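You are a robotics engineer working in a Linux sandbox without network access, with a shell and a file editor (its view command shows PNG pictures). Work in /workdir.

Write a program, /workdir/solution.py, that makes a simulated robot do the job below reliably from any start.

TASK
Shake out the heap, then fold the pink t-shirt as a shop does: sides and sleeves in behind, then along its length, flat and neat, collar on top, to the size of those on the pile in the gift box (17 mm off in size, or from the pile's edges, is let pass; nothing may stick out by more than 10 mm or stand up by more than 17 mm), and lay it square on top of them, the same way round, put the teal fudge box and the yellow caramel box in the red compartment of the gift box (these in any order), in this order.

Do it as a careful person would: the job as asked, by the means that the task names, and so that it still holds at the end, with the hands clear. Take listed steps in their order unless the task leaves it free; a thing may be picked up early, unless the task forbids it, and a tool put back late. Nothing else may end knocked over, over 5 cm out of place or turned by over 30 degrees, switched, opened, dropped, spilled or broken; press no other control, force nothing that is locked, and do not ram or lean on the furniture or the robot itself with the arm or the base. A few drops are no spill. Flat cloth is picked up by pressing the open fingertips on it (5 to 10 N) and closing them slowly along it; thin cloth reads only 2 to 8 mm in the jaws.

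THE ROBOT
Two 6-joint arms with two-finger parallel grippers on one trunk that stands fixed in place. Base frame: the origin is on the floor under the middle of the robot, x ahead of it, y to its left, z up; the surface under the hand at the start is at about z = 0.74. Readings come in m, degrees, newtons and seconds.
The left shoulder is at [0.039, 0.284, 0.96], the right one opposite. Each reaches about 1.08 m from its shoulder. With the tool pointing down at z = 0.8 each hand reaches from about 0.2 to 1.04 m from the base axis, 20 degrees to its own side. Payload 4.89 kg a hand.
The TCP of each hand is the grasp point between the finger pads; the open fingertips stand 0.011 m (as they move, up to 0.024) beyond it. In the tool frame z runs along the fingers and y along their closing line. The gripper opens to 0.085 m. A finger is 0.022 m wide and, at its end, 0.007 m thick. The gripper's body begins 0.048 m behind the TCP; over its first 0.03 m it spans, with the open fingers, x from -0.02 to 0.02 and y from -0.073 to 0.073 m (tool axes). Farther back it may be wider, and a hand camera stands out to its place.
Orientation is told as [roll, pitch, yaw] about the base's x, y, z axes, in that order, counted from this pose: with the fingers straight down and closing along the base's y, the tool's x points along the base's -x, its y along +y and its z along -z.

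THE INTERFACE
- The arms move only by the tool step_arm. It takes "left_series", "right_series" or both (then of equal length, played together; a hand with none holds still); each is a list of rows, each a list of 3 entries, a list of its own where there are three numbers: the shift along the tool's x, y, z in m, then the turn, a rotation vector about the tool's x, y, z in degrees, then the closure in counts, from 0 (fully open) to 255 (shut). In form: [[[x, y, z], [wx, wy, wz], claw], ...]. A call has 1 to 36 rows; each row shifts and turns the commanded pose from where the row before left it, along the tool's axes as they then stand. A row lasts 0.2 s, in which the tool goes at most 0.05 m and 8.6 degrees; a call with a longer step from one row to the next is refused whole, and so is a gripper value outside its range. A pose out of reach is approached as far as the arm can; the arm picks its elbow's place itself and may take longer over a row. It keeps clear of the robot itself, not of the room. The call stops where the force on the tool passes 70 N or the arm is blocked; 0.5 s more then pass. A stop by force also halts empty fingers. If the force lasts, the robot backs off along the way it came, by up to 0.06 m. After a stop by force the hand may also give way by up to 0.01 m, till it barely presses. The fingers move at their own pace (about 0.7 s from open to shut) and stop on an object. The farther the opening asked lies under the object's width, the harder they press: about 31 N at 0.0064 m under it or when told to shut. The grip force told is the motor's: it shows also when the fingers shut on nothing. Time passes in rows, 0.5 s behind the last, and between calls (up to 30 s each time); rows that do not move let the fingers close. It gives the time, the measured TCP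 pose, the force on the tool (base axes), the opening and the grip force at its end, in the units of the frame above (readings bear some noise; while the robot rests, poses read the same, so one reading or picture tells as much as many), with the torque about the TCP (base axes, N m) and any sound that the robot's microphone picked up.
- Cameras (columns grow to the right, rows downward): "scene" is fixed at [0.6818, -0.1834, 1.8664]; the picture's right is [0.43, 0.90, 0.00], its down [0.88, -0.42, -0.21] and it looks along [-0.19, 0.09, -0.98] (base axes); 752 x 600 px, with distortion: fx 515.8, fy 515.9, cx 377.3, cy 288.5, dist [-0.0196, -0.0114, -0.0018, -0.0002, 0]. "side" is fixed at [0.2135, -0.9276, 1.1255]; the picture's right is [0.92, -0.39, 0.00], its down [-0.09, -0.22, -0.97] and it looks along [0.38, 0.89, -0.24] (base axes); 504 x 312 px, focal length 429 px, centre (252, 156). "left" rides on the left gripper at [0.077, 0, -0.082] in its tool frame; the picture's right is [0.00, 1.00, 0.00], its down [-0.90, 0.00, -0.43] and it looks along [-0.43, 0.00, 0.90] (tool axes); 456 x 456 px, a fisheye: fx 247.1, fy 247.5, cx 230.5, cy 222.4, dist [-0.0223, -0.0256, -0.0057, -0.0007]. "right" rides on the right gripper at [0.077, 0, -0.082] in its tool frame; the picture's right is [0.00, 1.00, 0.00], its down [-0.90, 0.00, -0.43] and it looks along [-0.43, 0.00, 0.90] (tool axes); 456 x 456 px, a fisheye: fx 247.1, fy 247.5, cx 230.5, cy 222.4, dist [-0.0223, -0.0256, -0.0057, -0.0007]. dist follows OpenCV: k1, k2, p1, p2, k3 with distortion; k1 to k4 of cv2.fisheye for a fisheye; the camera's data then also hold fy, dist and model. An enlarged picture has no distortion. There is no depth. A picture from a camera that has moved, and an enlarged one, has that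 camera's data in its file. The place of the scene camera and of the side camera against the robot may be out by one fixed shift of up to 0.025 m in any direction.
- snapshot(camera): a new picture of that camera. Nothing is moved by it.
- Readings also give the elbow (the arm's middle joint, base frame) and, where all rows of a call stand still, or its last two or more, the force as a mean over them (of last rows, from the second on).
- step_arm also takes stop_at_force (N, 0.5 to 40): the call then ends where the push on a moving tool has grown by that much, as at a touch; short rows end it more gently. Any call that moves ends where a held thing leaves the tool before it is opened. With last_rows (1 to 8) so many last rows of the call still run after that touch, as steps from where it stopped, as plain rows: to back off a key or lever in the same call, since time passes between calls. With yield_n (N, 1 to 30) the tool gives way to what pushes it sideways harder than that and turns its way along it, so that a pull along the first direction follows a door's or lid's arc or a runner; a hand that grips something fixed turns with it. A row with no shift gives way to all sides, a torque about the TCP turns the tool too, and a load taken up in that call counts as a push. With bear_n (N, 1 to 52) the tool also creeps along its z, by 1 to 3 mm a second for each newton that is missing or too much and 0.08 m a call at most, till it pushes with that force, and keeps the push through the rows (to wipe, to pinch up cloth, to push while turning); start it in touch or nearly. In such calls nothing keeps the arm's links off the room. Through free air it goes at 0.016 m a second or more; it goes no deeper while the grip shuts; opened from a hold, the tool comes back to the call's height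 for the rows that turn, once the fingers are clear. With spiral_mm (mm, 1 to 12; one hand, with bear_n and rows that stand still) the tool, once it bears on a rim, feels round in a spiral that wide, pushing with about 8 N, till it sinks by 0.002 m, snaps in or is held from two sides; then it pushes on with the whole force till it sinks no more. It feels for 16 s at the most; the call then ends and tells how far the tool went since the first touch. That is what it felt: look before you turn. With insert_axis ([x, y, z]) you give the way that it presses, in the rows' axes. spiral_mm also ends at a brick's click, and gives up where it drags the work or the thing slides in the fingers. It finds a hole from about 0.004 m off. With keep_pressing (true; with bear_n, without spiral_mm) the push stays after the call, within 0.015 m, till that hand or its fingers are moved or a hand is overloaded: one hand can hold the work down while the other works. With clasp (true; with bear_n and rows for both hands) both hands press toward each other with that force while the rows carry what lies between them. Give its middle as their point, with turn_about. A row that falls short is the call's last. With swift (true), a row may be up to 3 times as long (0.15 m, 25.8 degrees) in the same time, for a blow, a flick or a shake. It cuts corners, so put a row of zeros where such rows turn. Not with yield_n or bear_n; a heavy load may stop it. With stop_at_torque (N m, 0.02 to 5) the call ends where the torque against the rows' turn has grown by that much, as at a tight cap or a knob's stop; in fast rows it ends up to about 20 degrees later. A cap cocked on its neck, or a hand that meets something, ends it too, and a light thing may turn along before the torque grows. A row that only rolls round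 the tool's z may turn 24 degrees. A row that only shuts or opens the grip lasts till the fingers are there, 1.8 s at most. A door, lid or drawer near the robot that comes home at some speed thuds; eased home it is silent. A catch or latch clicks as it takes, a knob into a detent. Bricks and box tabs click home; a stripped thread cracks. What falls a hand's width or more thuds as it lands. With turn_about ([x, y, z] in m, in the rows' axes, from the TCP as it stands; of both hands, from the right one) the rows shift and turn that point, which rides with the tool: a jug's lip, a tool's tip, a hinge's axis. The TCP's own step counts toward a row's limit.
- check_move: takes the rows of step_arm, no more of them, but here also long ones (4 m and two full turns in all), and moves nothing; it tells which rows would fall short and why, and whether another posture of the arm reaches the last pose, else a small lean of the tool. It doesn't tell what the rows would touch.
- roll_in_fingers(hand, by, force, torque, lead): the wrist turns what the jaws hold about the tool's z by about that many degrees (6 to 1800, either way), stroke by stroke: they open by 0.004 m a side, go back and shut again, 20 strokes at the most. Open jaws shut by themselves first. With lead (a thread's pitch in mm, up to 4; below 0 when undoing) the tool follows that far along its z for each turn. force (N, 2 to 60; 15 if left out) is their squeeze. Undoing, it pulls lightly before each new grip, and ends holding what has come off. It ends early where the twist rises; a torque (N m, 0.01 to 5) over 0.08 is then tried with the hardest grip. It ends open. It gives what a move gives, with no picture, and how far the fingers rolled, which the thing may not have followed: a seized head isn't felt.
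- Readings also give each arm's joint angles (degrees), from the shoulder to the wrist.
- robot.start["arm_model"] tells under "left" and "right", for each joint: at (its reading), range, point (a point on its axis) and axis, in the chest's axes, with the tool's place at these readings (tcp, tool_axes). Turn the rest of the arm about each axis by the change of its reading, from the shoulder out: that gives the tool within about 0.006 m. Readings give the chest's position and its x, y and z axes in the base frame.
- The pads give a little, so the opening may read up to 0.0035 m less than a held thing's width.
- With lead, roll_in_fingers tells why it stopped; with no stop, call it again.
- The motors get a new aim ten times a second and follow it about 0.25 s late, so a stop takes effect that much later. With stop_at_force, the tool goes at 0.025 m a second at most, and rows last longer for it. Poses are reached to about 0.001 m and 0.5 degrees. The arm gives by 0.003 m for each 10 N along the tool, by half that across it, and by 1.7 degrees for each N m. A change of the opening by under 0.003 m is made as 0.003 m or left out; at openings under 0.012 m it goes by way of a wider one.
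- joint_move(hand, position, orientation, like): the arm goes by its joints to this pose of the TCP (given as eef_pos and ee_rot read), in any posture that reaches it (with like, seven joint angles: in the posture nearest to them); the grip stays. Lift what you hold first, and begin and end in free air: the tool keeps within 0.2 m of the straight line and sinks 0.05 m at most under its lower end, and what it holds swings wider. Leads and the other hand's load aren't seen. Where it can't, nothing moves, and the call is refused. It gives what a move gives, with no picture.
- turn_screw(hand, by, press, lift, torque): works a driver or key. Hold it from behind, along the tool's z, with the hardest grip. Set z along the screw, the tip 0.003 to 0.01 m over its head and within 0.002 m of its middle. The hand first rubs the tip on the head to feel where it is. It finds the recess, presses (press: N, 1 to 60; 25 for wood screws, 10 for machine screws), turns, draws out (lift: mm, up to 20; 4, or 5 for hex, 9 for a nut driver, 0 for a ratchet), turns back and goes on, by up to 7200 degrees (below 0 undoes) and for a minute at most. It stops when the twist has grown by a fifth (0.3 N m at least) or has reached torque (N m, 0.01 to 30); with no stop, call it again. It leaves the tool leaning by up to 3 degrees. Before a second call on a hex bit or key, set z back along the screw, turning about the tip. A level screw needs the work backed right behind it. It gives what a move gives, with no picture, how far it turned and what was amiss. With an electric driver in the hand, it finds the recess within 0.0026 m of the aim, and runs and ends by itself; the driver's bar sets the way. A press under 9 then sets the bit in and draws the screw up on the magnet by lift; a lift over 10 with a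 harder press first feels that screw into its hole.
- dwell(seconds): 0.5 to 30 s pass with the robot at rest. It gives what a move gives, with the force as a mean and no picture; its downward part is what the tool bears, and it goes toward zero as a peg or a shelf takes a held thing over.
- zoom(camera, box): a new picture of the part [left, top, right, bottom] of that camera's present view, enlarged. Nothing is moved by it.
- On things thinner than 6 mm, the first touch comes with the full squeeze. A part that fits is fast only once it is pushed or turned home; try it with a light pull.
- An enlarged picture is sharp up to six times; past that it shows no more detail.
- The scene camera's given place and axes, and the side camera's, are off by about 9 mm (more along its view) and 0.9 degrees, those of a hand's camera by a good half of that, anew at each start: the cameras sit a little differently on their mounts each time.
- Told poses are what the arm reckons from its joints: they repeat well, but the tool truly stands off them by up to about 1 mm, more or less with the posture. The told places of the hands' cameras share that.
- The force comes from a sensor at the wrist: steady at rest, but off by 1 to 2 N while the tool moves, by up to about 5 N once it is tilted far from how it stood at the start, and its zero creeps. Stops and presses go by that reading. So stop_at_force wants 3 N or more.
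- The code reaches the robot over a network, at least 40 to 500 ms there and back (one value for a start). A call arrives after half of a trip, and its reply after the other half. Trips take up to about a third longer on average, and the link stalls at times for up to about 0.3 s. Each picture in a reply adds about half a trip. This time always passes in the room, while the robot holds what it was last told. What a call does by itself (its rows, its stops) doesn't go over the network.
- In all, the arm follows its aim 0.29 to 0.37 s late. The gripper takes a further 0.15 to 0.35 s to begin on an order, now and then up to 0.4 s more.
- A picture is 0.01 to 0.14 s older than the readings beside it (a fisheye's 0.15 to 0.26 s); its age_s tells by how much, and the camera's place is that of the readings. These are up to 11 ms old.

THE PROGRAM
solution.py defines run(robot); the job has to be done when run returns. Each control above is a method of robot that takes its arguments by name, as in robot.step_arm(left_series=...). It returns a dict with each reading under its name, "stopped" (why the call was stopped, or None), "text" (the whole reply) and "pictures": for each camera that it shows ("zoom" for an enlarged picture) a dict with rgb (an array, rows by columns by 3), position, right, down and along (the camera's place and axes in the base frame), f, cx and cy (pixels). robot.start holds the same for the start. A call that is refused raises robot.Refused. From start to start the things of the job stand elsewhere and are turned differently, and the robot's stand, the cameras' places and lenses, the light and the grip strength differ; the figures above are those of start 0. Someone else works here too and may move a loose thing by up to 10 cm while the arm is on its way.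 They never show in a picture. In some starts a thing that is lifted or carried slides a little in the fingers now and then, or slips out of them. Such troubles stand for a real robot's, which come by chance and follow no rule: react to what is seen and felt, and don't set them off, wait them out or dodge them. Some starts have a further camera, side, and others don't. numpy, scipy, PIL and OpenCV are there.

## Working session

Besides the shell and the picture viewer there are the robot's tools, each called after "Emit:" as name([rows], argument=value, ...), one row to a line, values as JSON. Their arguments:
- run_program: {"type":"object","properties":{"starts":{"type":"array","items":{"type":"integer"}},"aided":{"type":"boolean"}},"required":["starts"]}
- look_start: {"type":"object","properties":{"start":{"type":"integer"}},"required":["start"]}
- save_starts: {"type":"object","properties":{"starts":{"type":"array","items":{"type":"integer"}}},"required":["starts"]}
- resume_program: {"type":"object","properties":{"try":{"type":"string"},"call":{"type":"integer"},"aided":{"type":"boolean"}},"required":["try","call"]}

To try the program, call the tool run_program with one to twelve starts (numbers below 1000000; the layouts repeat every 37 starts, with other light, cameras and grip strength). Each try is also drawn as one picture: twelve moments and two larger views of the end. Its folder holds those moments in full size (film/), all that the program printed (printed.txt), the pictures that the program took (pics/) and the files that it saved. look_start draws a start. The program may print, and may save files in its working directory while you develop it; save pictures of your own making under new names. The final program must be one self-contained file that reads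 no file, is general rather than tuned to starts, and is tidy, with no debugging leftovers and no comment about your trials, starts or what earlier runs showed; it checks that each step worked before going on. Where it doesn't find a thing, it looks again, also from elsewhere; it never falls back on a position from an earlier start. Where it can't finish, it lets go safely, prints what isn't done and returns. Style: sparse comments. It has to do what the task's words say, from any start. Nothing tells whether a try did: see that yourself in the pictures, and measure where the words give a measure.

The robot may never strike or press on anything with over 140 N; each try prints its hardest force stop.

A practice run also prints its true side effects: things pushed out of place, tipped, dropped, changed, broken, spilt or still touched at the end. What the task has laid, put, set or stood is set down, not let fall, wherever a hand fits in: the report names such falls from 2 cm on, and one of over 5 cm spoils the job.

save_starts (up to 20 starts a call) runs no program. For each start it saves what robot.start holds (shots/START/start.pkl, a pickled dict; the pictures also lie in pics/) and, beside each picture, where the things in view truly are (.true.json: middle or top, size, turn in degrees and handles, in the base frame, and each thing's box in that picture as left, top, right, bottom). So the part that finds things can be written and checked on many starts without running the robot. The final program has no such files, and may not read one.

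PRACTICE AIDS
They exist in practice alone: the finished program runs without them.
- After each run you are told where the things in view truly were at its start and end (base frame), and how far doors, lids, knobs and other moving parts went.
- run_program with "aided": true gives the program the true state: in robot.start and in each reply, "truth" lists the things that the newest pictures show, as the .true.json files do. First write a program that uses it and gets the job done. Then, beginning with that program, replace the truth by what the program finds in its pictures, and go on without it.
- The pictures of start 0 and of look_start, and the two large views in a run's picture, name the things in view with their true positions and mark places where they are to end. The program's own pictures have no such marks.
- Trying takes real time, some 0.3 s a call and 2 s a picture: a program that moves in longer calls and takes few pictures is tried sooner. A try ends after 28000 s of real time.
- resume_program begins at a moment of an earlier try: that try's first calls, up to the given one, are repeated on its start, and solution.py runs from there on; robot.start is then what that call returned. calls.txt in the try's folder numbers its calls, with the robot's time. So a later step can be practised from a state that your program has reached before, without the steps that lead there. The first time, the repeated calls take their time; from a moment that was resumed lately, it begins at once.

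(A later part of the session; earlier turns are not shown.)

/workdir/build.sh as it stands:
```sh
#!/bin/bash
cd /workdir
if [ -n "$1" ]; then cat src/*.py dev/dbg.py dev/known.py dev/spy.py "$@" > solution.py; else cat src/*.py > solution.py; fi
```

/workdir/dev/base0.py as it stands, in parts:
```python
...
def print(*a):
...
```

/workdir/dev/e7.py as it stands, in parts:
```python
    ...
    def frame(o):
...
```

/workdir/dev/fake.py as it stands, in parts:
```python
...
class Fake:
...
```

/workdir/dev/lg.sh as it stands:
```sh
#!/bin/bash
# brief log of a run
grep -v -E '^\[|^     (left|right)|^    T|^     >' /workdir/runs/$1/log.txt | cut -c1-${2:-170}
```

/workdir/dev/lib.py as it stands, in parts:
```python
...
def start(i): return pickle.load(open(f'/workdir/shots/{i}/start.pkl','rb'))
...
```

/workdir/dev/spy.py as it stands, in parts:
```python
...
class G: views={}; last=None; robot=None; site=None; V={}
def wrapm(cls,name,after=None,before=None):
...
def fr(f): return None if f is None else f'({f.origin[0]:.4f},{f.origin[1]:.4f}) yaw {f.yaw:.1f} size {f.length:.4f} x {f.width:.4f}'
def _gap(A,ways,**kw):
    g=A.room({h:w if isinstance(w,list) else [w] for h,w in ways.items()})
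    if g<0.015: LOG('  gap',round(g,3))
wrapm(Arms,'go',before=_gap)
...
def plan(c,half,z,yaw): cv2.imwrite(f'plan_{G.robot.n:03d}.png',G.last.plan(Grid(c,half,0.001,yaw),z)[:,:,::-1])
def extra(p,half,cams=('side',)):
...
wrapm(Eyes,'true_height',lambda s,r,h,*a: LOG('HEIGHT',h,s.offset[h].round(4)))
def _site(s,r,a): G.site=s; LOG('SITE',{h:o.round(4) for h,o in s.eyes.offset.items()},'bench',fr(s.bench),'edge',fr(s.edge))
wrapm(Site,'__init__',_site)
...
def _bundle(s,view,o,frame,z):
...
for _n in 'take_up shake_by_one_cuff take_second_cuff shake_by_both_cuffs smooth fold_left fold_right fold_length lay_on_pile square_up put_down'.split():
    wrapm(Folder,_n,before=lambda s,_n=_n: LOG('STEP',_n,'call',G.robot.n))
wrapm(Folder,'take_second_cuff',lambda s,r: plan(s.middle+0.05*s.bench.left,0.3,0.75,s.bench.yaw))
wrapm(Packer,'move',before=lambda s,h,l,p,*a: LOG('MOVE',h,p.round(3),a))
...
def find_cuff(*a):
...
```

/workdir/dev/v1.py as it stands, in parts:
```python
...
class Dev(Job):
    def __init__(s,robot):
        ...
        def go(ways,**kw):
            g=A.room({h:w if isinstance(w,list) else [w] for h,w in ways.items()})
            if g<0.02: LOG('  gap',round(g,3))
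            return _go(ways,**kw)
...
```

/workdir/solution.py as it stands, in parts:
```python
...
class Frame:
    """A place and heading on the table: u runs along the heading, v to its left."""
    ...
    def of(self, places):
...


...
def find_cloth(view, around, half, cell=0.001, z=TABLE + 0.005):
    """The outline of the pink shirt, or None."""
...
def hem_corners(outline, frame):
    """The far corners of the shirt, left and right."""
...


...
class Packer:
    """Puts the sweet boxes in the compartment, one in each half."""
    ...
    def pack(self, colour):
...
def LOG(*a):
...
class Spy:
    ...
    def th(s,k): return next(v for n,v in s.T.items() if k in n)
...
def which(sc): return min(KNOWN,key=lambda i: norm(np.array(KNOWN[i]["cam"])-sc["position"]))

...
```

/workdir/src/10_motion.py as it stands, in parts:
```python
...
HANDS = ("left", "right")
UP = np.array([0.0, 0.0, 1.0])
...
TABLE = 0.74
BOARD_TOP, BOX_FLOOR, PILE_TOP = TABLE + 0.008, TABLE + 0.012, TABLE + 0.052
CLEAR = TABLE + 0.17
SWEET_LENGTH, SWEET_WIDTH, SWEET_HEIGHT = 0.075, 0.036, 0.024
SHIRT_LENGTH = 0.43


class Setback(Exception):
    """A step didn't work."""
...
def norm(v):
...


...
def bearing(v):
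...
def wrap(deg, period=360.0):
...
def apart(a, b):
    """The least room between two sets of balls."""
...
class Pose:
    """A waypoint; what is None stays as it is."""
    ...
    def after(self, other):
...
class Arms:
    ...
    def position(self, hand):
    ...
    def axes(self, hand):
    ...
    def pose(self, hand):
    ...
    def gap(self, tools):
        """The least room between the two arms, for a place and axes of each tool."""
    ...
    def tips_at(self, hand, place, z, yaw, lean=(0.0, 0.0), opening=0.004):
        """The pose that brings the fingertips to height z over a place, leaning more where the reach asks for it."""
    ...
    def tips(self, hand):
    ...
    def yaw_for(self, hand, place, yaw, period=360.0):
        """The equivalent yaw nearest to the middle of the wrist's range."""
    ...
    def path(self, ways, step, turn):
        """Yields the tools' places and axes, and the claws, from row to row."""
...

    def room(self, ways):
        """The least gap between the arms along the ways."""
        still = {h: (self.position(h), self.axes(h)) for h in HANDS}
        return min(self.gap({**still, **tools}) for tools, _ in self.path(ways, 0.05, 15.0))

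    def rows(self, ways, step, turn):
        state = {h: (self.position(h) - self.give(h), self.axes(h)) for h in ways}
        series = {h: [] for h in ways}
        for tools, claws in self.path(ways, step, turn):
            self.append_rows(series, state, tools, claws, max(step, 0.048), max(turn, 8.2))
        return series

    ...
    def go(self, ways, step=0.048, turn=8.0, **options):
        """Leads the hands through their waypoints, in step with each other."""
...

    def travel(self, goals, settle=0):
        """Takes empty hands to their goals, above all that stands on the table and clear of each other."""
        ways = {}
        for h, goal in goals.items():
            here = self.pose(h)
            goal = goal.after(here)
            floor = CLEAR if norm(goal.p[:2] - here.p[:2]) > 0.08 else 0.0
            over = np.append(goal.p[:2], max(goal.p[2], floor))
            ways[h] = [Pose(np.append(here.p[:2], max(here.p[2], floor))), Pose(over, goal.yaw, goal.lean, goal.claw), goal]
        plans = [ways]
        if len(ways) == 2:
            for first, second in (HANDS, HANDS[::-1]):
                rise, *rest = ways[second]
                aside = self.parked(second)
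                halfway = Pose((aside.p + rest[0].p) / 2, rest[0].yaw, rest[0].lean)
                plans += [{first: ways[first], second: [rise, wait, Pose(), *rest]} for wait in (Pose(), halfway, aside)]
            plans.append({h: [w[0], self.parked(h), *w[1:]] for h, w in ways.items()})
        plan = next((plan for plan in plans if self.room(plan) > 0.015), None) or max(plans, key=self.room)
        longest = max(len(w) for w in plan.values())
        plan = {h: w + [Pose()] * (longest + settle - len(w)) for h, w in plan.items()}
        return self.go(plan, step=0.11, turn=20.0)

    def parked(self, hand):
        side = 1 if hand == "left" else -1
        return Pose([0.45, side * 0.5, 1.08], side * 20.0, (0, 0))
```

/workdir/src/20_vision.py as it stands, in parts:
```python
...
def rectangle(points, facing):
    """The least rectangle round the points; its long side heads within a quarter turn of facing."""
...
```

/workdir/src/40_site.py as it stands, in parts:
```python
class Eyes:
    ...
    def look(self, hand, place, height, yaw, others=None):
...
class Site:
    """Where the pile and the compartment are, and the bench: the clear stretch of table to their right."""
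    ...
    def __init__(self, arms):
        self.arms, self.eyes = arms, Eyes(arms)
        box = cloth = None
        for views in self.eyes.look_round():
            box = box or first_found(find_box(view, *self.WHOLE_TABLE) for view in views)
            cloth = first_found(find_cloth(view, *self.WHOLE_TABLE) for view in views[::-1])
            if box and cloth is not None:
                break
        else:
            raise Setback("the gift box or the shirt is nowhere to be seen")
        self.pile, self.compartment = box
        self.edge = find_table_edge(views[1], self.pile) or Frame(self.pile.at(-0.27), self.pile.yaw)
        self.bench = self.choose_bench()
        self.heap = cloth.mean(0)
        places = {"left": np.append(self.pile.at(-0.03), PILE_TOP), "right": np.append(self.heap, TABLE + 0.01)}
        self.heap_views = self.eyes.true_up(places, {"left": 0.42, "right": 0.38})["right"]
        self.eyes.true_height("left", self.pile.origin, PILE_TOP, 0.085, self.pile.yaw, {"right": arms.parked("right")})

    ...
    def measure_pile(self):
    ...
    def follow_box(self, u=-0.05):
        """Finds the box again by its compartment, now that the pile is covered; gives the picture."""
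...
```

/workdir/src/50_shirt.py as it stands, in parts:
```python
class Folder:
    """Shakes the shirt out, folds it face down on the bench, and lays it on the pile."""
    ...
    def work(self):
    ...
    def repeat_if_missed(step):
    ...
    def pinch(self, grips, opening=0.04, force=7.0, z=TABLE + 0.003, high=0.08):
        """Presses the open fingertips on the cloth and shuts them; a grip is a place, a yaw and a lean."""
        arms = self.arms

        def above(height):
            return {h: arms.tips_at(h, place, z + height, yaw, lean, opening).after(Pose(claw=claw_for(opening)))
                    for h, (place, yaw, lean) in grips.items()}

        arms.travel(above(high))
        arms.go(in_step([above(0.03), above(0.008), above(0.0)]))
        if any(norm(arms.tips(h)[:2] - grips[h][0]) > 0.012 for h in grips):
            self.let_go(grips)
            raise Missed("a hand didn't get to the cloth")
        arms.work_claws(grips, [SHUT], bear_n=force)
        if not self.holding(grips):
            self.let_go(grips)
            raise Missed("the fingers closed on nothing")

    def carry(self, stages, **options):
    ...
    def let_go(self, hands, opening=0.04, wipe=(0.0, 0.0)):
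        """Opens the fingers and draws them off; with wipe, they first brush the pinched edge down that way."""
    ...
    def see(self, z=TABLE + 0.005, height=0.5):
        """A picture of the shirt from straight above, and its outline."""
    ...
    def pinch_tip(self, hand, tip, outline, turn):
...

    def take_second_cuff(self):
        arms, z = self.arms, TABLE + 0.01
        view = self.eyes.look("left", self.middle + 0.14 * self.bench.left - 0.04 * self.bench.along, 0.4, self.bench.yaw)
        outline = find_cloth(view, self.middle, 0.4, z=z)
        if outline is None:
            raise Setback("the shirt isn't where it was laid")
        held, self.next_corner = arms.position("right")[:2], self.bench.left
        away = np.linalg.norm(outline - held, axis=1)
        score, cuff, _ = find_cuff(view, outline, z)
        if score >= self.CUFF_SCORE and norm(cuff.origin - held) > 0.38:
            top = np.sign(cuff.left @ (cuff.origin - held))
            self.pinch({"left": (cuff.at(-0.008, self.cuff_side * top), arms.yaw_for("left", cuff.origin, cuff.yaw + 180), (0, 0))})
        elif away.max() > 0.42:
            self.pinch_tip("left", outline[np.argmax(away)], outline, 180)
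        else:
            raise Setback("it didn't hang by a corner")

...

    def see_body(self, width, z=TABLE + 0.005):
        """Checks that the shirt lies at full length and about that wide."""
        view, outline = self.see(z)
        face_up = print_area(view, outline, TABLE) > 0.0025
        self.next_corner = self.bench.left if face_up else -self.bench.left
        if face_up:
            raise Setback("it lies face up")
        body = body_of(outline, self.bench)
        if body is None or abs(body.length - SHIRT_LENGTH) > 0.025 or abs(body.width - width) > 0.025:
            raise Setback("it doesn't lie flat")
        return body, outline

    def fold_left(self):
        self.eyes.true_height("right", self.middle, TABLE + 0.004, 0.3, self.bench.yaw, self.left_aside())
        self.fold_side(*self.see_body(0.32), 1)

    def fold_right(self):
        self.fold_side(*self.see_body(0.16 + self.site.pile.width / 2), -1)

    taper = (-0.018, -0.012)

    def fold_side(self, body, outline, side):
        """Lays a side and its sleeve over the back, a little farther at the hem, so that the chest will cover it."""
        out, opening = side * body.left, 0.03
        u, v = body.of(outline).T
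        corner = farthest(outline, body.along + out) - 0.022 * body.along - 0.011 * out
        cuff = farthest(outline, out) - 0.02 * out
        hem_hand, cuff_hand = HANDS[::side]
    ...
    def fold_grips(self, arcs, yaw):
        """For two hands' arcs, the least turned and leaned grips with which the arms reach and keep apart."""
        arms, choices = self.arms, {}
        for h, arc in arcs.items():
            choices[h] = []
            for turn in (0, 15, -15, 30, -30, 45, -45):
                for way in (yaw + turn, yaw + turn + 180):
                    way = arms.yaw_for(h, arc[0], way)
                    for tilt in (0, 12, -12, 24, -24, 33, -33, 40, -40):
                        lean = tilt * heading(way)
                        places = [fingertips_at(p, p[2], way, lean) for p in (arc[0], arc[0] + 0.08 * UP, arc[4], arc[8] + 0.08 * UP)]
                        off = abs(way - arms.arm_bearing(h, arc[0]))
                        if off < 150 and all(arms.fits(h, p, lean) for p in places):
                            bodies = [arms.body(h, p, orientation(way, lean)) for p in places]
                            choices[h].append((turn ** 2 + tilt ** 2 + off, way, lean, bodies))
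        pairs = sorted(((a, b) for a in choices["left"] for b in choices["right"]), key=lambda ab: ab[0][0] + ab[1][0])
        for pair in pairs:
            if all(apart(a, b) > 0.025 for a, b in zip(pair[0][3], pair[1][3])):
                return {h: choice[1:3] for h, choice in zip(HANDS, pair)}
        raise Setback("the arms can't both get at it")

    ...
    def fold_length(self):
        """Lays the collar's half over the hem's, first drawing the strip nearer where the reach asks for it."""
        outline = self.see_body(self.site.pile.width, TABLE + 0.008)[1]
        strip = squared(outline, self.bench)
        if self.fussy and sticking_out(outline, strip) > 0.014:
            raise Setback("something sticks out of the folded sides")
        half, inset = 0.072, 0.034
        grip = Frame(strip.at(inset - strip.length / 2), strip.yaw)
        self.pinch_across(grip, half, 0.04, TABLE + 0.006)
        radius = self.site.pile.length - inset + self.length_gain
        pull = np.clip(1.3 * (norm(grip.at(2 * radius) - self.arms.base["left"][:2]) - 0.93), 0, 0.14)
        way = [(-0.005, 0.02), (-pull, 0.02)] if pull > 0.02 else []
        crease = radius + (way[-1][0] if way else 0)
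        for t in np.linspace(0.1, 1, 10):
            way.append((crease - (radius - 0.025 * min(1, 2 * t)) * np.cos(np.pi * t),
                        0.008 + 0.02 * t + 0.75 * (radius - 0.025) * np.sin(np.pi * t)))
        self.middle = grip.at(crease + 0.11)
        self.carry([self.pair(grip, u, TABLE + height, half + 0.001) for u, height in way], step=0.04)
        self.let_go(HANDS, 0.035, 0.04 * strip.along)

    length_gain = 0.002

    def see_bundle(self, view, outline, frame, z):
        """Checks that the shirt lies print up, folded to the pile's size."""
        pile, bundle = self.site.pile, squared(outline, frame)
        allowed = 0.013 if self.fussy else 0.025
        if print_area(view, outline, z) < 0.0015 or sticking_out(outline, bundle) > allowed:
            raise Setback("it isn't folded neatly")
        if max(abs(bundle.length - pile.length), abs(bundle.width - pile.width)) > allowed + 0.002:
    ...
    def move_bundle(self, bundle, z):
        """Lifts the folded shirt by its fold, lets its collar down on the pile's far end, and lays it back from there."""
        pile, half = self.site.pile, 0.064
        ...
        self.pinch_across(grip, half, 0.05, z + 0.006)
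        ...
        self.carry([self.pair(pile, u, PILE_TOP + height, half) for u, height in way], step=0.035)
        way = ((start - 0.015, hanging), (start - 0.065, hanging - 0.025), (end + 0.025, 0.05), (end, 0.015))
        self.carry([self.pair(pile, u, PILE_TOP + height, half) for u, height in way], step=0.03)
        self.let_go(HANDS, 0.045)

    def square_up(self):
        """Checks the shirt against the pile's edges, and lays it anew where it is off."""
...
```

```bash
cd /workdir && python3 - <<'E'
import cv2,glob,numpy as np
rows=[[],[],[]]
for s in (0,1,10,11):
    f=sorted(glob.glob(f'runs/024_start{s}/plan_*.png'))
    rows[0].append(cv2.resize(cv2.imread(f[4])[60:540,150:450],(450,720),interpolation=cv2.INTER_CUBIC))
    rows[1].append(cv2.resize(cv2.imread(f[5])[150:450,150:450],(450,450),interpolation=cv2.INTER_CUBIC))
    im=cv2.imread(f[6]); cv2.rectangle(im,(240-95,180-115),(240+95,180+115),(0,0,0),1)
    rows[2].append(cv2.resize(im[30:330,90:390],(450,450),interpolation=cv2.INTER_CUBIC))
cv2.imwrite('dev/v.jpg',np.vstack([np.hstack(r) for r in rows]),[1,85])
E
for s in 0 1 10 11; do dev/lg.sh 024_start$s | grep -E 'SEEN|GRIPS|SITE' | cut -c1-220| tail -7; done
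```

```text
SEEN [ 0.046 -0.238] [0.347 0.232] body (0.7230,-0.1363) yaw -0.8 size 0.3029 x 0.3157
SEEN [ 0.024 -0.243] [0.455 0.228] body (0.8297,-0.1395) yaw -0.6 size 0.4284 x 0.3196
GRIPS {'left': (-1, array([ 0., -0.])), 'right': (-1, array([ 0., -0.]))}
SEEN [ 0.024 -0.239] [0.458 0.1  ] body (0.8331,-0.1638) yaw 1.0 size 0.4327 x 0.2501
GRIPS {'left': (1, array([24.,  0.])), 'right': (1, array([12.,  0.]))}
SEEN [ 0.028 -0.092] [0.469 0.094] body (0.8394,-0.1229) yaw 4.1 size 0.4376 x 0.1676
SEEN [ 0.261 -0.087] [0.482 0.1  ] body (0.8494,-0.1195) yaw 7.5 size 0.2138 x 0.1691
SEEN [ 0.047 -0.254] [0.369 0.245] body (0.7269,-0.1315) yaw 0.7 size 0.3202 x 0.3252
SEEN [ 0.14  -0.204] [0.575 0.238] body (0.9304,-0.1278) yaw 1.5 size 0.4306 x 0.3194
GRIPS {'left': (2, array([24.,  1.])), 'right': (2, array([12.,  0.]))}
SEEN [ 0.145 -0.2  ] [0.582 0.091] body (0.9359,-0.1566) yaw 1.6 size 0.4304 x 0.2448
GRIPS {'left': (-13, array([23., -6.])), 'right': (2, array([0., 0.]))}
SEEN [ 0.148 -0.087] [0.587 0.084] body (0.9406,-0.1291) yaw -0.0 size 0.4340 x 0.1666
SEEN [ 0.259 -0.1  ] [0.488 0.074] body (0.8328,-0.1434) yaw 0.2 size 0.2136 x 0.1665
SEEN [ 0.046 -0.234] [0.344 0.25 ] body (0.7550,-0.1211) yaw -2.1 size 0.2925 x 0.3134
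SEEN [ 0.028 -0.197] [0.452 0.247] body (0.8636,-0.1318) yaw -0.6 size 0.4215 x 0.3212
GRIPS {'left': (-1, array([12., -0.])), 'right': (-1, array([ 0., -0.]))}
SEEN [ 0.031 -0.196] [0.465 0.096] body (0.8699,-0.1599) yaw 0.6 size 0.4242 x 0.2517
GRIPS {'left': (1, array([12.,  0.])), 'right': (1, array([0., 0.]))}
SEEN [ 0.034 -0.089] [0.466 0.091] body (0.8750,-0.1332) yaw -0.6 size 0.4258 x 0.1716
SEEN [ 0.197 -0.085] [0.412 0.096] body (0.8158,-0.1233) yaw -0.0 size 0.2040 x 0.1743
SEEN [-0.029 -0.255] [0.287 0.224] body (0.6544,-0.1714) yaw -0.3 size 0.3161 x 0.3157
SEEN [ 0.131 -0.245] [0.561 0.24 ] body (0.9260,-0.1636) yaw -0.4 size 0.4263 x 0.3176
GRIPS {'left': (-15, array([23., -6.])), 'right': (0, array([12., -0.]))}
SEEN [ 0.135 -0.24 ] [0.571 0.093] body (0.9331,-0.1934) yaw -1.5 size 0.4314 x 0.2413
GRIPS {'left': (-32, array([ 20., -13.])), 'right': (13, array([12.,  3.]))}
SEEN [ 0.137 -0.095] [0.574 0.085] body (0.9379,-0.1732) yaw -3.3 size 0.4334 x 0.1725
SEEN [ 0.238 -0.102] [0.457 0.082] body (0.8118,-0.1741) yaw -1.0 size 0.2054 x 0.1688
```

View /workdir/dev/v.jpg

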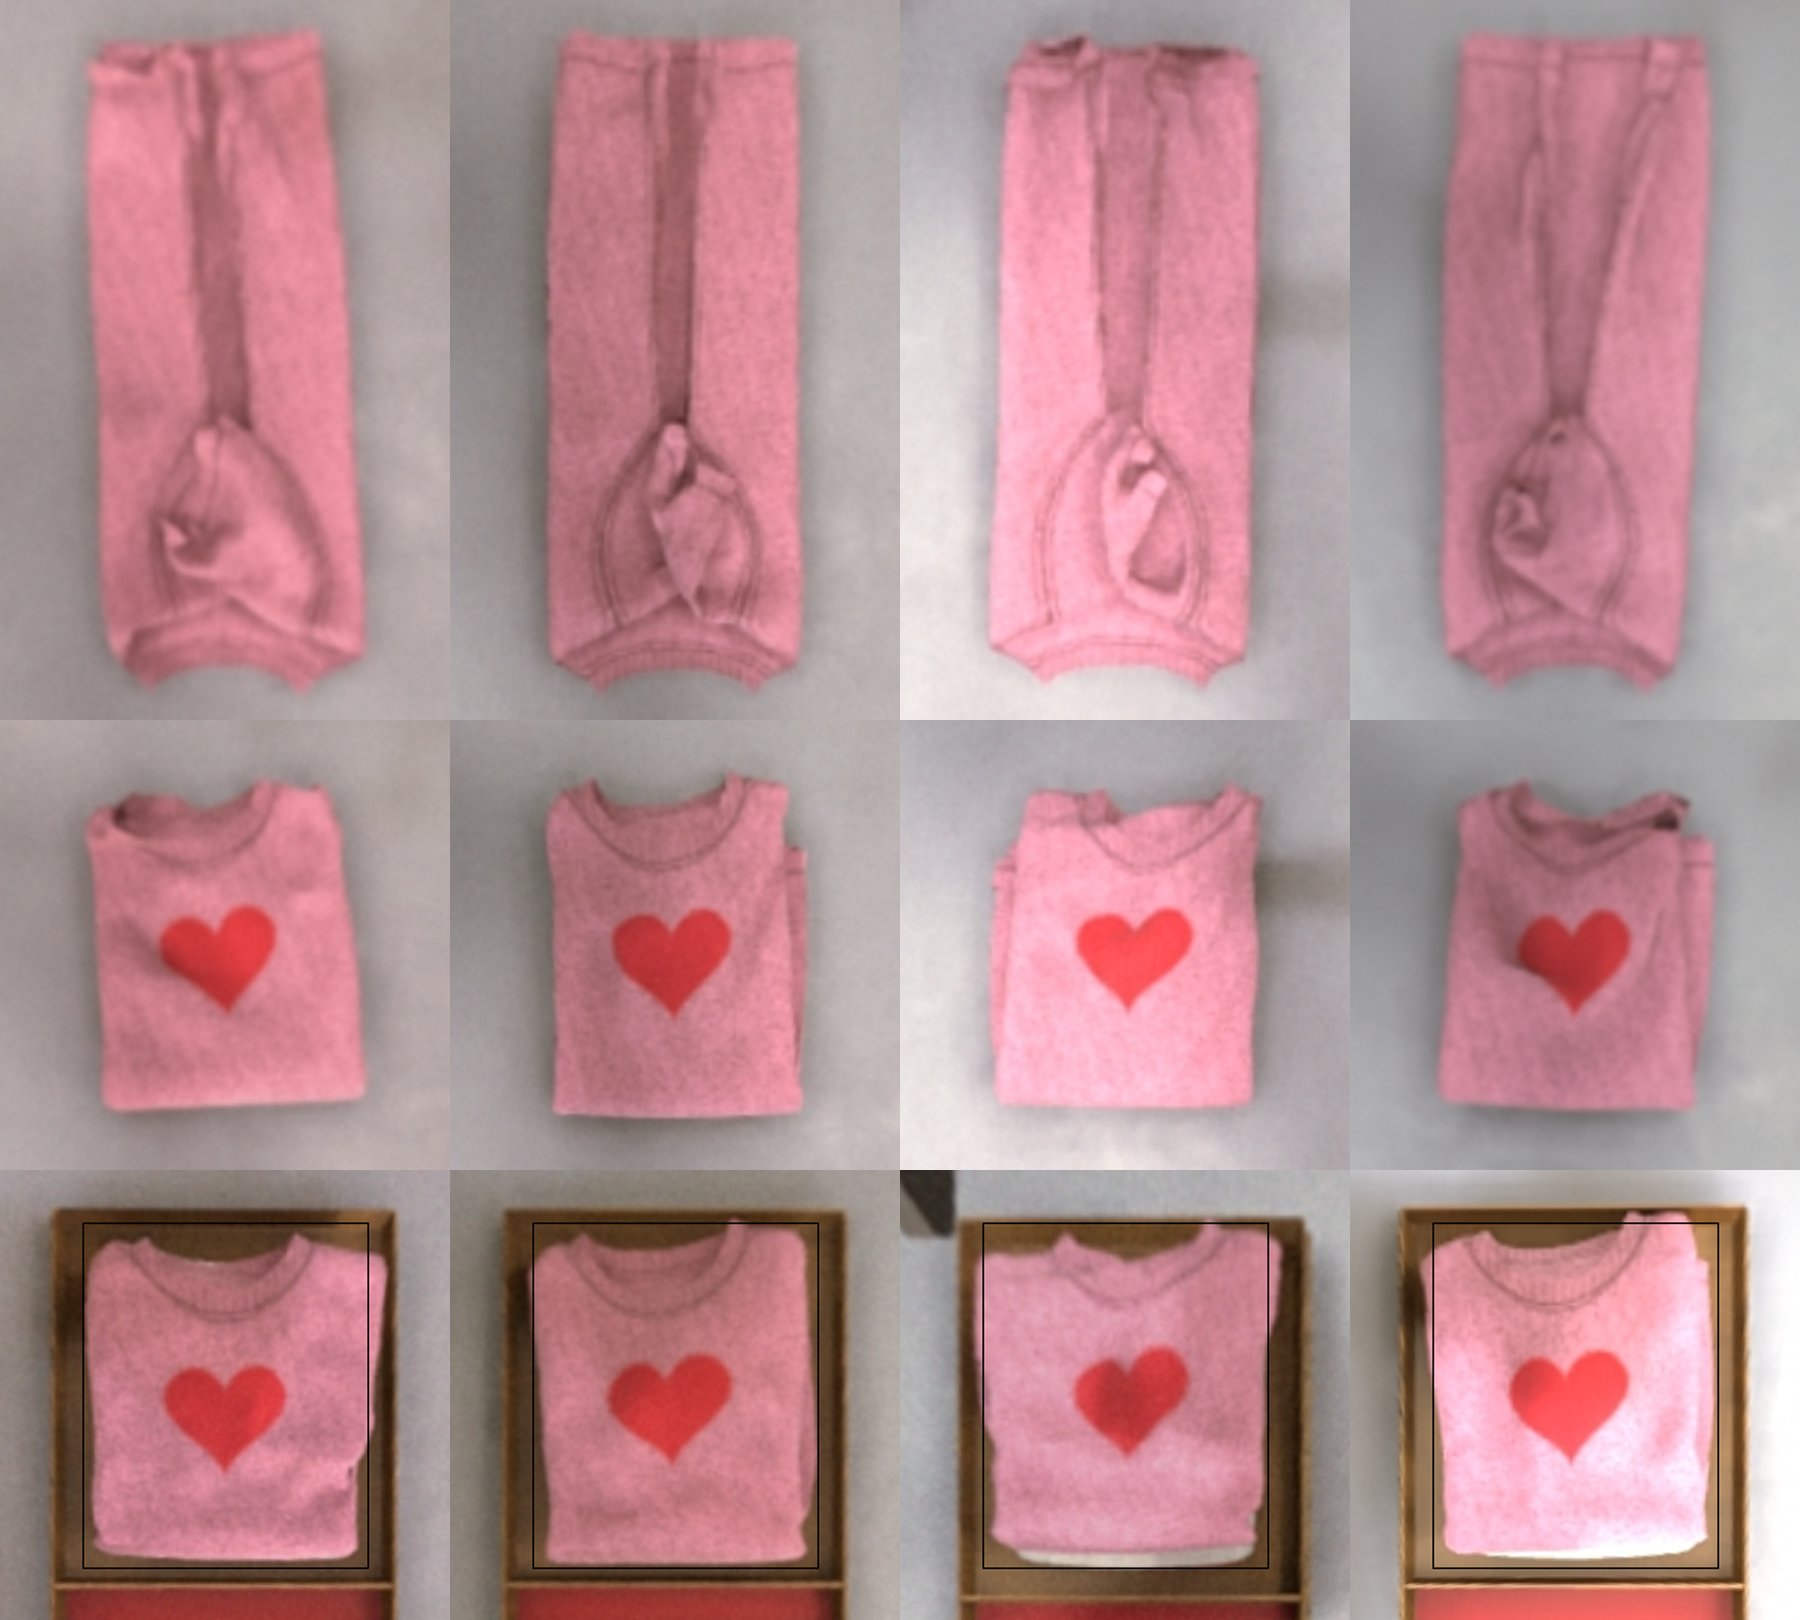

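```bash
cd /workdir && cp -r src old/src_024 && python3 - <<'E'
p='src/10_motion.py'; s=open(p).read()
a=s.index("    def room(self, ways):"); b=s.index("    def rows(self")
s=s[:a]+'''    def crowding(self, ways):
        """How much the arms lack of a safe gap between them, summed along the ways."""
        still = {h: (self.position(h), self.axes(h)) for h in HANDS}
        return sum(max(0.035 - self.gap({**still, **tools}), 0.0) ** 2 for tools, _ in self.path(ways, 0.04, 12.0))

'''+s[b:]
a=s.index("    def travel(self"); b=s.index("    def parked(")
s=s[:a]+'''    def routes(self, goals):
        """Ways to the goals above all that stands on the table: both hands at once, or one waiting for the other."""
        ways = {}
        for h, goal in goals.items():
            here = self.pose(h)
            goal = goal.after(here)
            floor = CLEAR if norm(goal.p[:2] - here.p[:2]) > 0.08 else 0.0
            over = np.append(goal.p[:2], max(goal.p[2], floor))
            ways[h] = [Pose(np.append(here.p[:2], max(here.p[2], floor))), Pose(over, goal.yaw, goal.lean, goal.claw), goal]
        routes = [ways]
        if len(ways) == 2:
            for first, second in (HANDS, HANDS[::-1]):
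                (rise, over, goal), aside = ways[second], self.parked(second)
                for wait in (Pose(), Pose((aside.p + over.p) / 2, over.yaw, over.lean), aside):
                    routes.append({first: [*ways[first][:2], Pose(), ways[first][2]], second: [rise, wait, over, goal]})
                routes.append({first: [ways[first][0], Pose(), *ways[first][1:], Pose()], second: [rise, aside, Pose(), over, goal]})
        return routes

    def travel(self, goals, settle=0):
        """Takes empty hands to their goals, clear of each other."""
        for attempt in range(3):
            routes = self.routes(goals)
            route = next((route for route in routes[attempt:] if self.crowding(route) < 1e-4), None)
            route = route or sorted(routes, key=self.crowding)[attempt % len(routes)]
            if self.go({h: way + [Pose()] * settle for h, way in route.items()}, step=0.11, turn=20.0):
                return True
            if "other arm" not in self.now["text"]:
                break
        return False

'''+s[b:]
open(p,'w').write(s)

p='dev/spy.py'; s=open(p).read()
s=s.replace("""    g=A.room({h:w if isinstance(w,list) else [w] for h,w in ways.items()})
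""","""    still={h:(A.position(h),A.axes(h)) for h in HANDS}
    g=min(A.gap({**still,**t}) for t,_ in A.path({h:w if isinstance(w,list) else [w] for h,w in ways.items()},0.05,15.0))
""").replace("if g<0.015","if g<0.02")
s=s.replace("wrapm(Folder,'take_second_cuff',lambda s,r: plan(","wrapm(Folder,'take_second_cuff',lambda s,r,*a: plan(").replace("before=lambda s,_n=_n: LOG","before=lambda s,*a,_n=_n: LOG")
open(p,'w').write(s)

p='src/50_shirt.py'; s=open(p).read()
a=s.index("    def take_second_cuff"); b=s.index("    def see_body")
s=s[:a]+'''    def take_second_cuff(self, any_corner=True):
        arms, z = self.arms, TABLE + 0.01
        view = self.eyes.look("left", self.middle + 0.14 * self.bench.left - 0.04 * self.bench.along, 0.4, self.bench.yaw)
        outline = find_cloth(view, self.middle, 0.4, z=z)
        if outline is None:
            raise Setback("the shirt isn't where it was laid")
        held, self.next_corner = arms.position("right")[:2], self.bench.left
        away = np.linalg.norm(outline - held, axis=1)
        score, cuff, _ = find_cuff(view, outline, z)
        if score >= self.CUFF_SCORE and norm(cuff.origin - held) > 0.38:
            top = np.sign(cuff.left @ (cuff.origin - held))
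            self.pinch({"left": (cuff.at(-0.008, 0.012 * top), arms.yaw_for("left", cuff.origin, cuff.yaw + 180), (0, 0))})
        elif any_corner and away.max() > 0.42:
            self.pinch_tip("left", outline[np.argmax(away)], outline, 180)
        else:
            raise Setback("its other cuff isn't to be seen")

    def spread(self, u, height, half):
        return {h: Pose(self.site.at(u, side * half, height), self.bench.yaw - 90, (0, 0)) for h, side in zip(HANDS, (1, -1))}

    def shake_by_both_cuffs(self):
        """Shakes the shirt, stretched between the hands, and lays it down with its hem away from the robot."""
        arms, u = self.arms, 0.22
        for _ in range(3):
            half = min(0.205, norm(arms.position("left") - arms.position("right")) / 2)
            self.carry([{h: Pose(arms.position(h) + 0.15 * UP) for h in HANDS}, self.spread(u, 0.47, half)], step=0.06)
            self.carry([self.spread(u, 0.47, 0.27)], stop_at_force=3)
            span = norm(arms.position("left") - arms.position("right"))
            half, by_cuffs = span / 2 - 0.006, span < CUFF_SPAN + 0.013
            end = self.site.shoulder_line if by_cuffs else 0.08
            self.carry([self.spread(u, height, half) for height in (0.39, 0.49, 0.39, 0.49, 0.49)], step=0.11)
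            self.carry([self.spread(end + du, height, half) for du, height in ((0.4, 0.42), (0.38, 0.36), (0.06, 0.06), (0.0, 0.03))])
            self.middle = self.bench.at(end + 0.15)
            if by_cuffs:
                return self.let_go(HANDS)
            self.let_go(["left"])
            self.repeat_if_missed(lambda: self.take_second_cuff(False))
        raise Setback("it doesn't hang by both cuffs")

    def smooth(self):
        """Lifts the shirt by its hem and draws it out to its full length, which unrolls the shoulders and sleeves."""
        view, outline = self.see()
        corners = hem_corners(outline, self.bench)
        hem = Frame(np.mean(corners, 0), bearing(corners[0] - corners[1]) - 90)
        half = norm(corners[0] - corners[1]) / 2 - 0.018
        if not 0.12 < half < 0.15 or abs(wrap(hem.yaw - self.bench.yaw)) > 25:
            raise Setback("its hem doesn't lie open")
        self.pinch({h: (hem.at(-0.015, side * half), hem.yaw - 90, (0, 0)) for h, side in zip(HANDS, (1, -1))})

        def holding(frame, u, height):
            return {h: self.arms.tips_at(h, frame.at(u, side * (half + 0.001)), TABLE + height, frame.yaw - 90)
                    for h, side in zip(HANDS, (1, -1))}

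        u = self.site.shoulder_line
        if self.site.shallow:
            way = ((u + 0.1, 0.2), (u + 0.04, 0.39), (-0.11, 0.43), (-0.11, 0.43), (-0.08, 0.37), (0.3, 0.035), (0.41, 0.03), (0.43, 0.008))
        else:
            way = ((u + 0.085, 0.2), (u - 0.025, 0.27), (u - 0.025, 0.27), (u + 0.275, 0.035), (u + 0.52, 0.03), (u + 0.53, 0.008))
        self.middle = self.bench.at(way[-1][0] - 0.2)
        self.carry([holding(hem, -0.02, 0.04)] + [holding(self.bench, *place) for place in way])
        self.let_go(HANDS, wipe=0.03 * self.bench.along)

'''+s[b:]
s=s.replace("taper = (-0.018, -0.012)","taper = (-0.010, -0.012)")
s=s.replace("self.see_body(0.16 + self.site.pile.width / 2), -1)","self.see_body(0.152 + self.site.pile.width / 2), -1)")
s=s.replace("self.see_body(self.site.pile.width, TABLE + 0.008)","self.see_body(self.site.pile.width - 0.012, TABLE + 0.008)")
s=s.replace("half, inset = 0.072, 0.034","half, inset = 0.068, 0.034").replace("length_gain = 0.002","length_gain = 0.004")
s=s.replace('''        for pair in pairs:
            if all(apart(a, b) > 0.025 for a, b in zip(pair[0][3], pair[1][3])):
                return {h: choice[1:3] for h, choice in zip(HANDS, pair)}
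''','''        for margin in (0.045, 0.025):
            for pair in pairs:
                if all(apart(a, b) > margin for a, b in zip(pair[0][3], pair[1][3])):
                    return {h: choice[1:3] for h, choice in zip(HANDS, pair)}
''')
s=s.replace('''        self.let_go(HANDS, 0.045)

''','''        self.let_go(HANDS, 0.045, self.brush * pile.along)

    brush, land = 0.0, 0.015

''').replace("(end + 0.025, 0.05), (end, 0.015))","(end + 0.025, 0.05), (end, self.land))")
s=s.replace("if any(norm(arms.tips(h)[:2] - grips[h][0]) > 0.012 for h in grips):","if any(norm(arms.tips(h)[:2] - grips[h][0]) > 0.012 or arms.tips(h)[2] > z + 0.04 for h in grips):")
open(p,'w').write(s)

p='src/10_motion.py'; s=open(p).read()
s=s.replace("SHIRT_LENGTH = 0.43\n","SHIRT_LENGTH, CUFF_SPAN = 0.43, 0.49\n"); open(p,'w').write(s)
p='src/40_site.py'; s=open(p).read()
s=s.replace('''        self.heap = cloth.mean(0)
''','''        self.shallow = self.bench.origin[0] > 0.38 and max(self.edge.of(self.bench.at(0, v))[0] for v in (0.2, -0.2)) < 0.09
        self.shoulder_line = 0.07 if self.shallow else float(np.clip(0.36 - self.bench.origin[0], -0.05, 0.0))
        self.heap = cloth.mean(0)
''')
open(p,'w').write(s)
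p='dev/spy.py'; s=open(p).read()
s=s.replace("'edge',fr(s.edge))","'edge',fr(s.edge)); LOG('STYLE',s.shallow,round(s.shoulder_line,3),'bench',s.bench.origin.round(3),round(s.bench.yaw))")
s=s.replace("def _site(s,r,a): G.site=s;","def _site(s,r,a): G.site=s;")
open(p,'w').write(s)
E
cat > dev/end.py <<'E'
def report(tag):
    T=G.robot.th('pink'); P=G.robot.th('white'); F=Frame(P['centre'],P['yaw']+90)
    LOG('RESULT',tag,'top',T['top_z'],'corners',(1000*F.of(T['corners'])).round().astype(int).tolist(),'z',[c[2] for c in T['corners']],'hem',(1000*F.of(T['own_corners'][:2])).round().astype(int).tolist(),'neck',(1000*F.of(T['neck'])).round())
def shot(F):
    view=F.site.follow_box(); pile=F.site.pile; z=PILE_TOP+0.018
    o=find_cloth(view,pile.origin,0.3,z=z); _bundle(F,view,o,pile,z); u,v=pile.of(o).T
    LOG('EDGES',(1000*(np.array([u.max(),-u.min(),v.max(),-v.min()])-np.repeat([pile.length,pile.width],2)/2)).round())
    extra(np.append(pile.origin,0.8),0.2,('side',))
    if G.robot.T: report('')
def pat(F):
    pile=F.site.pile; A=F.arms; yaw=A.yaw_for('left',pile.origin,pile.yaw,180); tops=[]
    for u,v in ((-0.097,0.028),(-0.097,-0.028),(-0.097,0),(0.02,0.02),(0.02,-0.02)):
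        at=lambda z: A.tips_at('left',pile.at(u,v),PILE_TOP+z,yaw,(0,0),0.085).after(Pose(claw=0))
        A.travel({'left':at(0.055)}); A.go({'left':at(0.025)}); A.go({'left':at(-0.005)},stop_at_force=8)
        z=(A.tips('left')[2]-PILE_TOP).round(4); A.go({'left':at(0.055)}); tops.append((float(z),G.robot.th('pink')['top_z']))
    LOG('PAT',tops)
def square_up(F):
    LOG('STEP square_up call',G.robot.n); shot(F)
    if G.V.get('pat'): pat(F); shot(F)
Folder.square_up=square_up
def main(robot):
    idx=which(robot.start['pictures']['scene']); G.V=V={**VAR.get('all',{}),**VAR.get(idx,{})}; LOG('VAR',idx,V)
    Folder.TRIES=1
    for k,x in V.items(): setattr(Folder,k,x)
    arms=Arms(robot); site=Site(arms); site.measure_pile(); F=Folder(site)
    F.work()
    if V.get('sweets'):
        P=Packer(site)
        for c in ('teal','yellow'): P.pack(c)
E
cat > dev/var.py <<'E'
B=dict(brush=-0.03,land=0.022)
VAR={'all':dict(pat=1,sweets=1),8:B,2:B,9:B,12:B,3:B,6:B}
E
./build.sh dev/end.py dev/var.py; python3 -m pyflakes solution.py 2>&1 | head; grep -n "room" solution.py | head; python3 - <<'E'
import os,sys,time
sys.path.insert(0,'/workdir/dev'); from fake import Fake
os.makedirs('/tmp/fk',exist_ok=True); os.chdir('/tmp/fk')
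g={}; exec(open('/workdir/solution.py').read(),g)
F=Fake(9); A=g['Arms'](F); P=g['Pose']; t=time.time()
print(A.travel({'left':P([0.92,-0.009,0.847],-1,(33,0),0),'right':P([0.646,0.055,0.847],-1,(33,0),0)}),time.time()-t)
print(A.travel({'left':P([0.52,0.27,1.04],0,(0,0),0),'right':P([0.8,-0.03,1.08],0,(0,0),0)},1),time.time()-t, open('log.txt').read())
E
```

```text
python3.13: No module named pyflakes
87:    """The least room between two sets of balls."""
164:        """The least room between the two arms, for a place and axes of each tool."""
1177:        """Whether the gift box's wall leaves no room for a finger at one of the sweet box's ends."""
True 0.14556312561035156
True 0.661219596862793 
```

```bash
cd /workdir && wc -l src/*.py solution.py && cat dev/var.py && cat dev/end.py && cat build.sh && cat dev/sum.sh && ls
```

```text
   302 src/10_motion.py
   147 src/20_vision.py
   172 src/30_finding.py
   140 src/40_site.py
   378 src/50_shirt.py
   103 src/60_sweets.py
    17 src/70_run.py
  1389 solution.py
  2648 total
B=dict(brush=-0.03,land=0.022)
VAR={'all':dict(pat=1,sweets=1),8:B,2:B,9:B,12:B,3:B,6:B}
def report(tag):
    T=G.robot.th('pink'); P=G.robot.th('white'); F=Frame(P['centre'],P['yaw']+90)
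    LOG('RESULT',tag,'top',T['top_z'],'corners',(1000*F.of(T['corners'])).round().astype(int).tolist(),'z',[c[2] for c in T['corners']],'hem',(1000*F.of(T['own_corners'][:2])).round().astype(int).tolist(),'neck',(1000*F.of(T['neck'])).round())
def shot(F):
    view=F.site.follow_box(); pile=F.site.pile; z=PILE_TOP+0.018
    o=find_cloth(view,pile.origin,0.3,z=z); _bundle(F,view,o,pile,z); u,v=pile.of(o).T
    LOG('EDGES',(1000*(np.array([u.max(),-u.min(),v.max(),-v.min()])-np.repeat([pile.length,pile.width],2)/2)).round())
    extra(np.append(pile.origin,0.8),0.2,('side',))
    if G.robot.T: report('')
def pat(F):
    pile=F.site.pile; A=F.arms; yaw=A.yaw_for('left',pile.origin,pile.yaw,180); tops=[]
    for u,v in ((-0.097,0.028),(-0.097,-0.028),(-0.097,0),(0.02,0.02),(0.02,-0.02)):
        at=lambda z: A.tips_at('left',pile.at(u,v),PILE_TOP+z,yaw,(0,0),0.085).after(Pose(claw=0))
        A.travel({'left':at(0.055)}); A.go({'left':at(0.025)}); A.go({'left':at(-0.005)},stop_at_force=8)
        z=(A.tips('left')[2]-PILE_TOP).round(4); A.go({'left':at(0.055)}); tops.append((float(z),G.robot.th('pink')['top_z']))
    LOG('PAT',tops)
def square_up(F):
    LOG('STEP square_up call',G.robot.n); shot(F)
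    if G.V.get('pat'): pat(F); shot(F)
Folder.square_up=square_up
def main(robot):
    idx=which(robot.start['pictures']['scene']); G.V=V={**VAR.get('all',{}),**VAR.get(idx,{})}; LOG('VAR',idx,V)
    Folder.TRIES=1
    for k,x in V.items(): setattr(Folder,k,x)
    arms=Arms(robot); site=Site(arms); site.measure_pile(); F=Folder(site)
    F.work()
    if V.get('sweets'):
        P=Packer(site)
        for c in ('teal','yellow'): P.pack(c)
#!/bin/bash
cd /workdir
if [ -n "$1" ]; then cat src/*.py dev/dbg.py dev/known.py dev/spy.py "$@" > solution.py; else cat src/*.py > solution.py; fi
#!/bin/bash
cd /workdir
for d in runs/$1_start*; do echo "== $d $(grep -o 'wall [0-9]*' $d/log.txt | tail -1)"; grep -E "^(${2:-BUNDLE|EDGES|RESULT|PAT|SETB|.*Error|  gap|VAR})" $d/log.txt | cut -c1-190; done
build.sh
dev
old
pics
runs
shots
solution.py
src
start0
views
```

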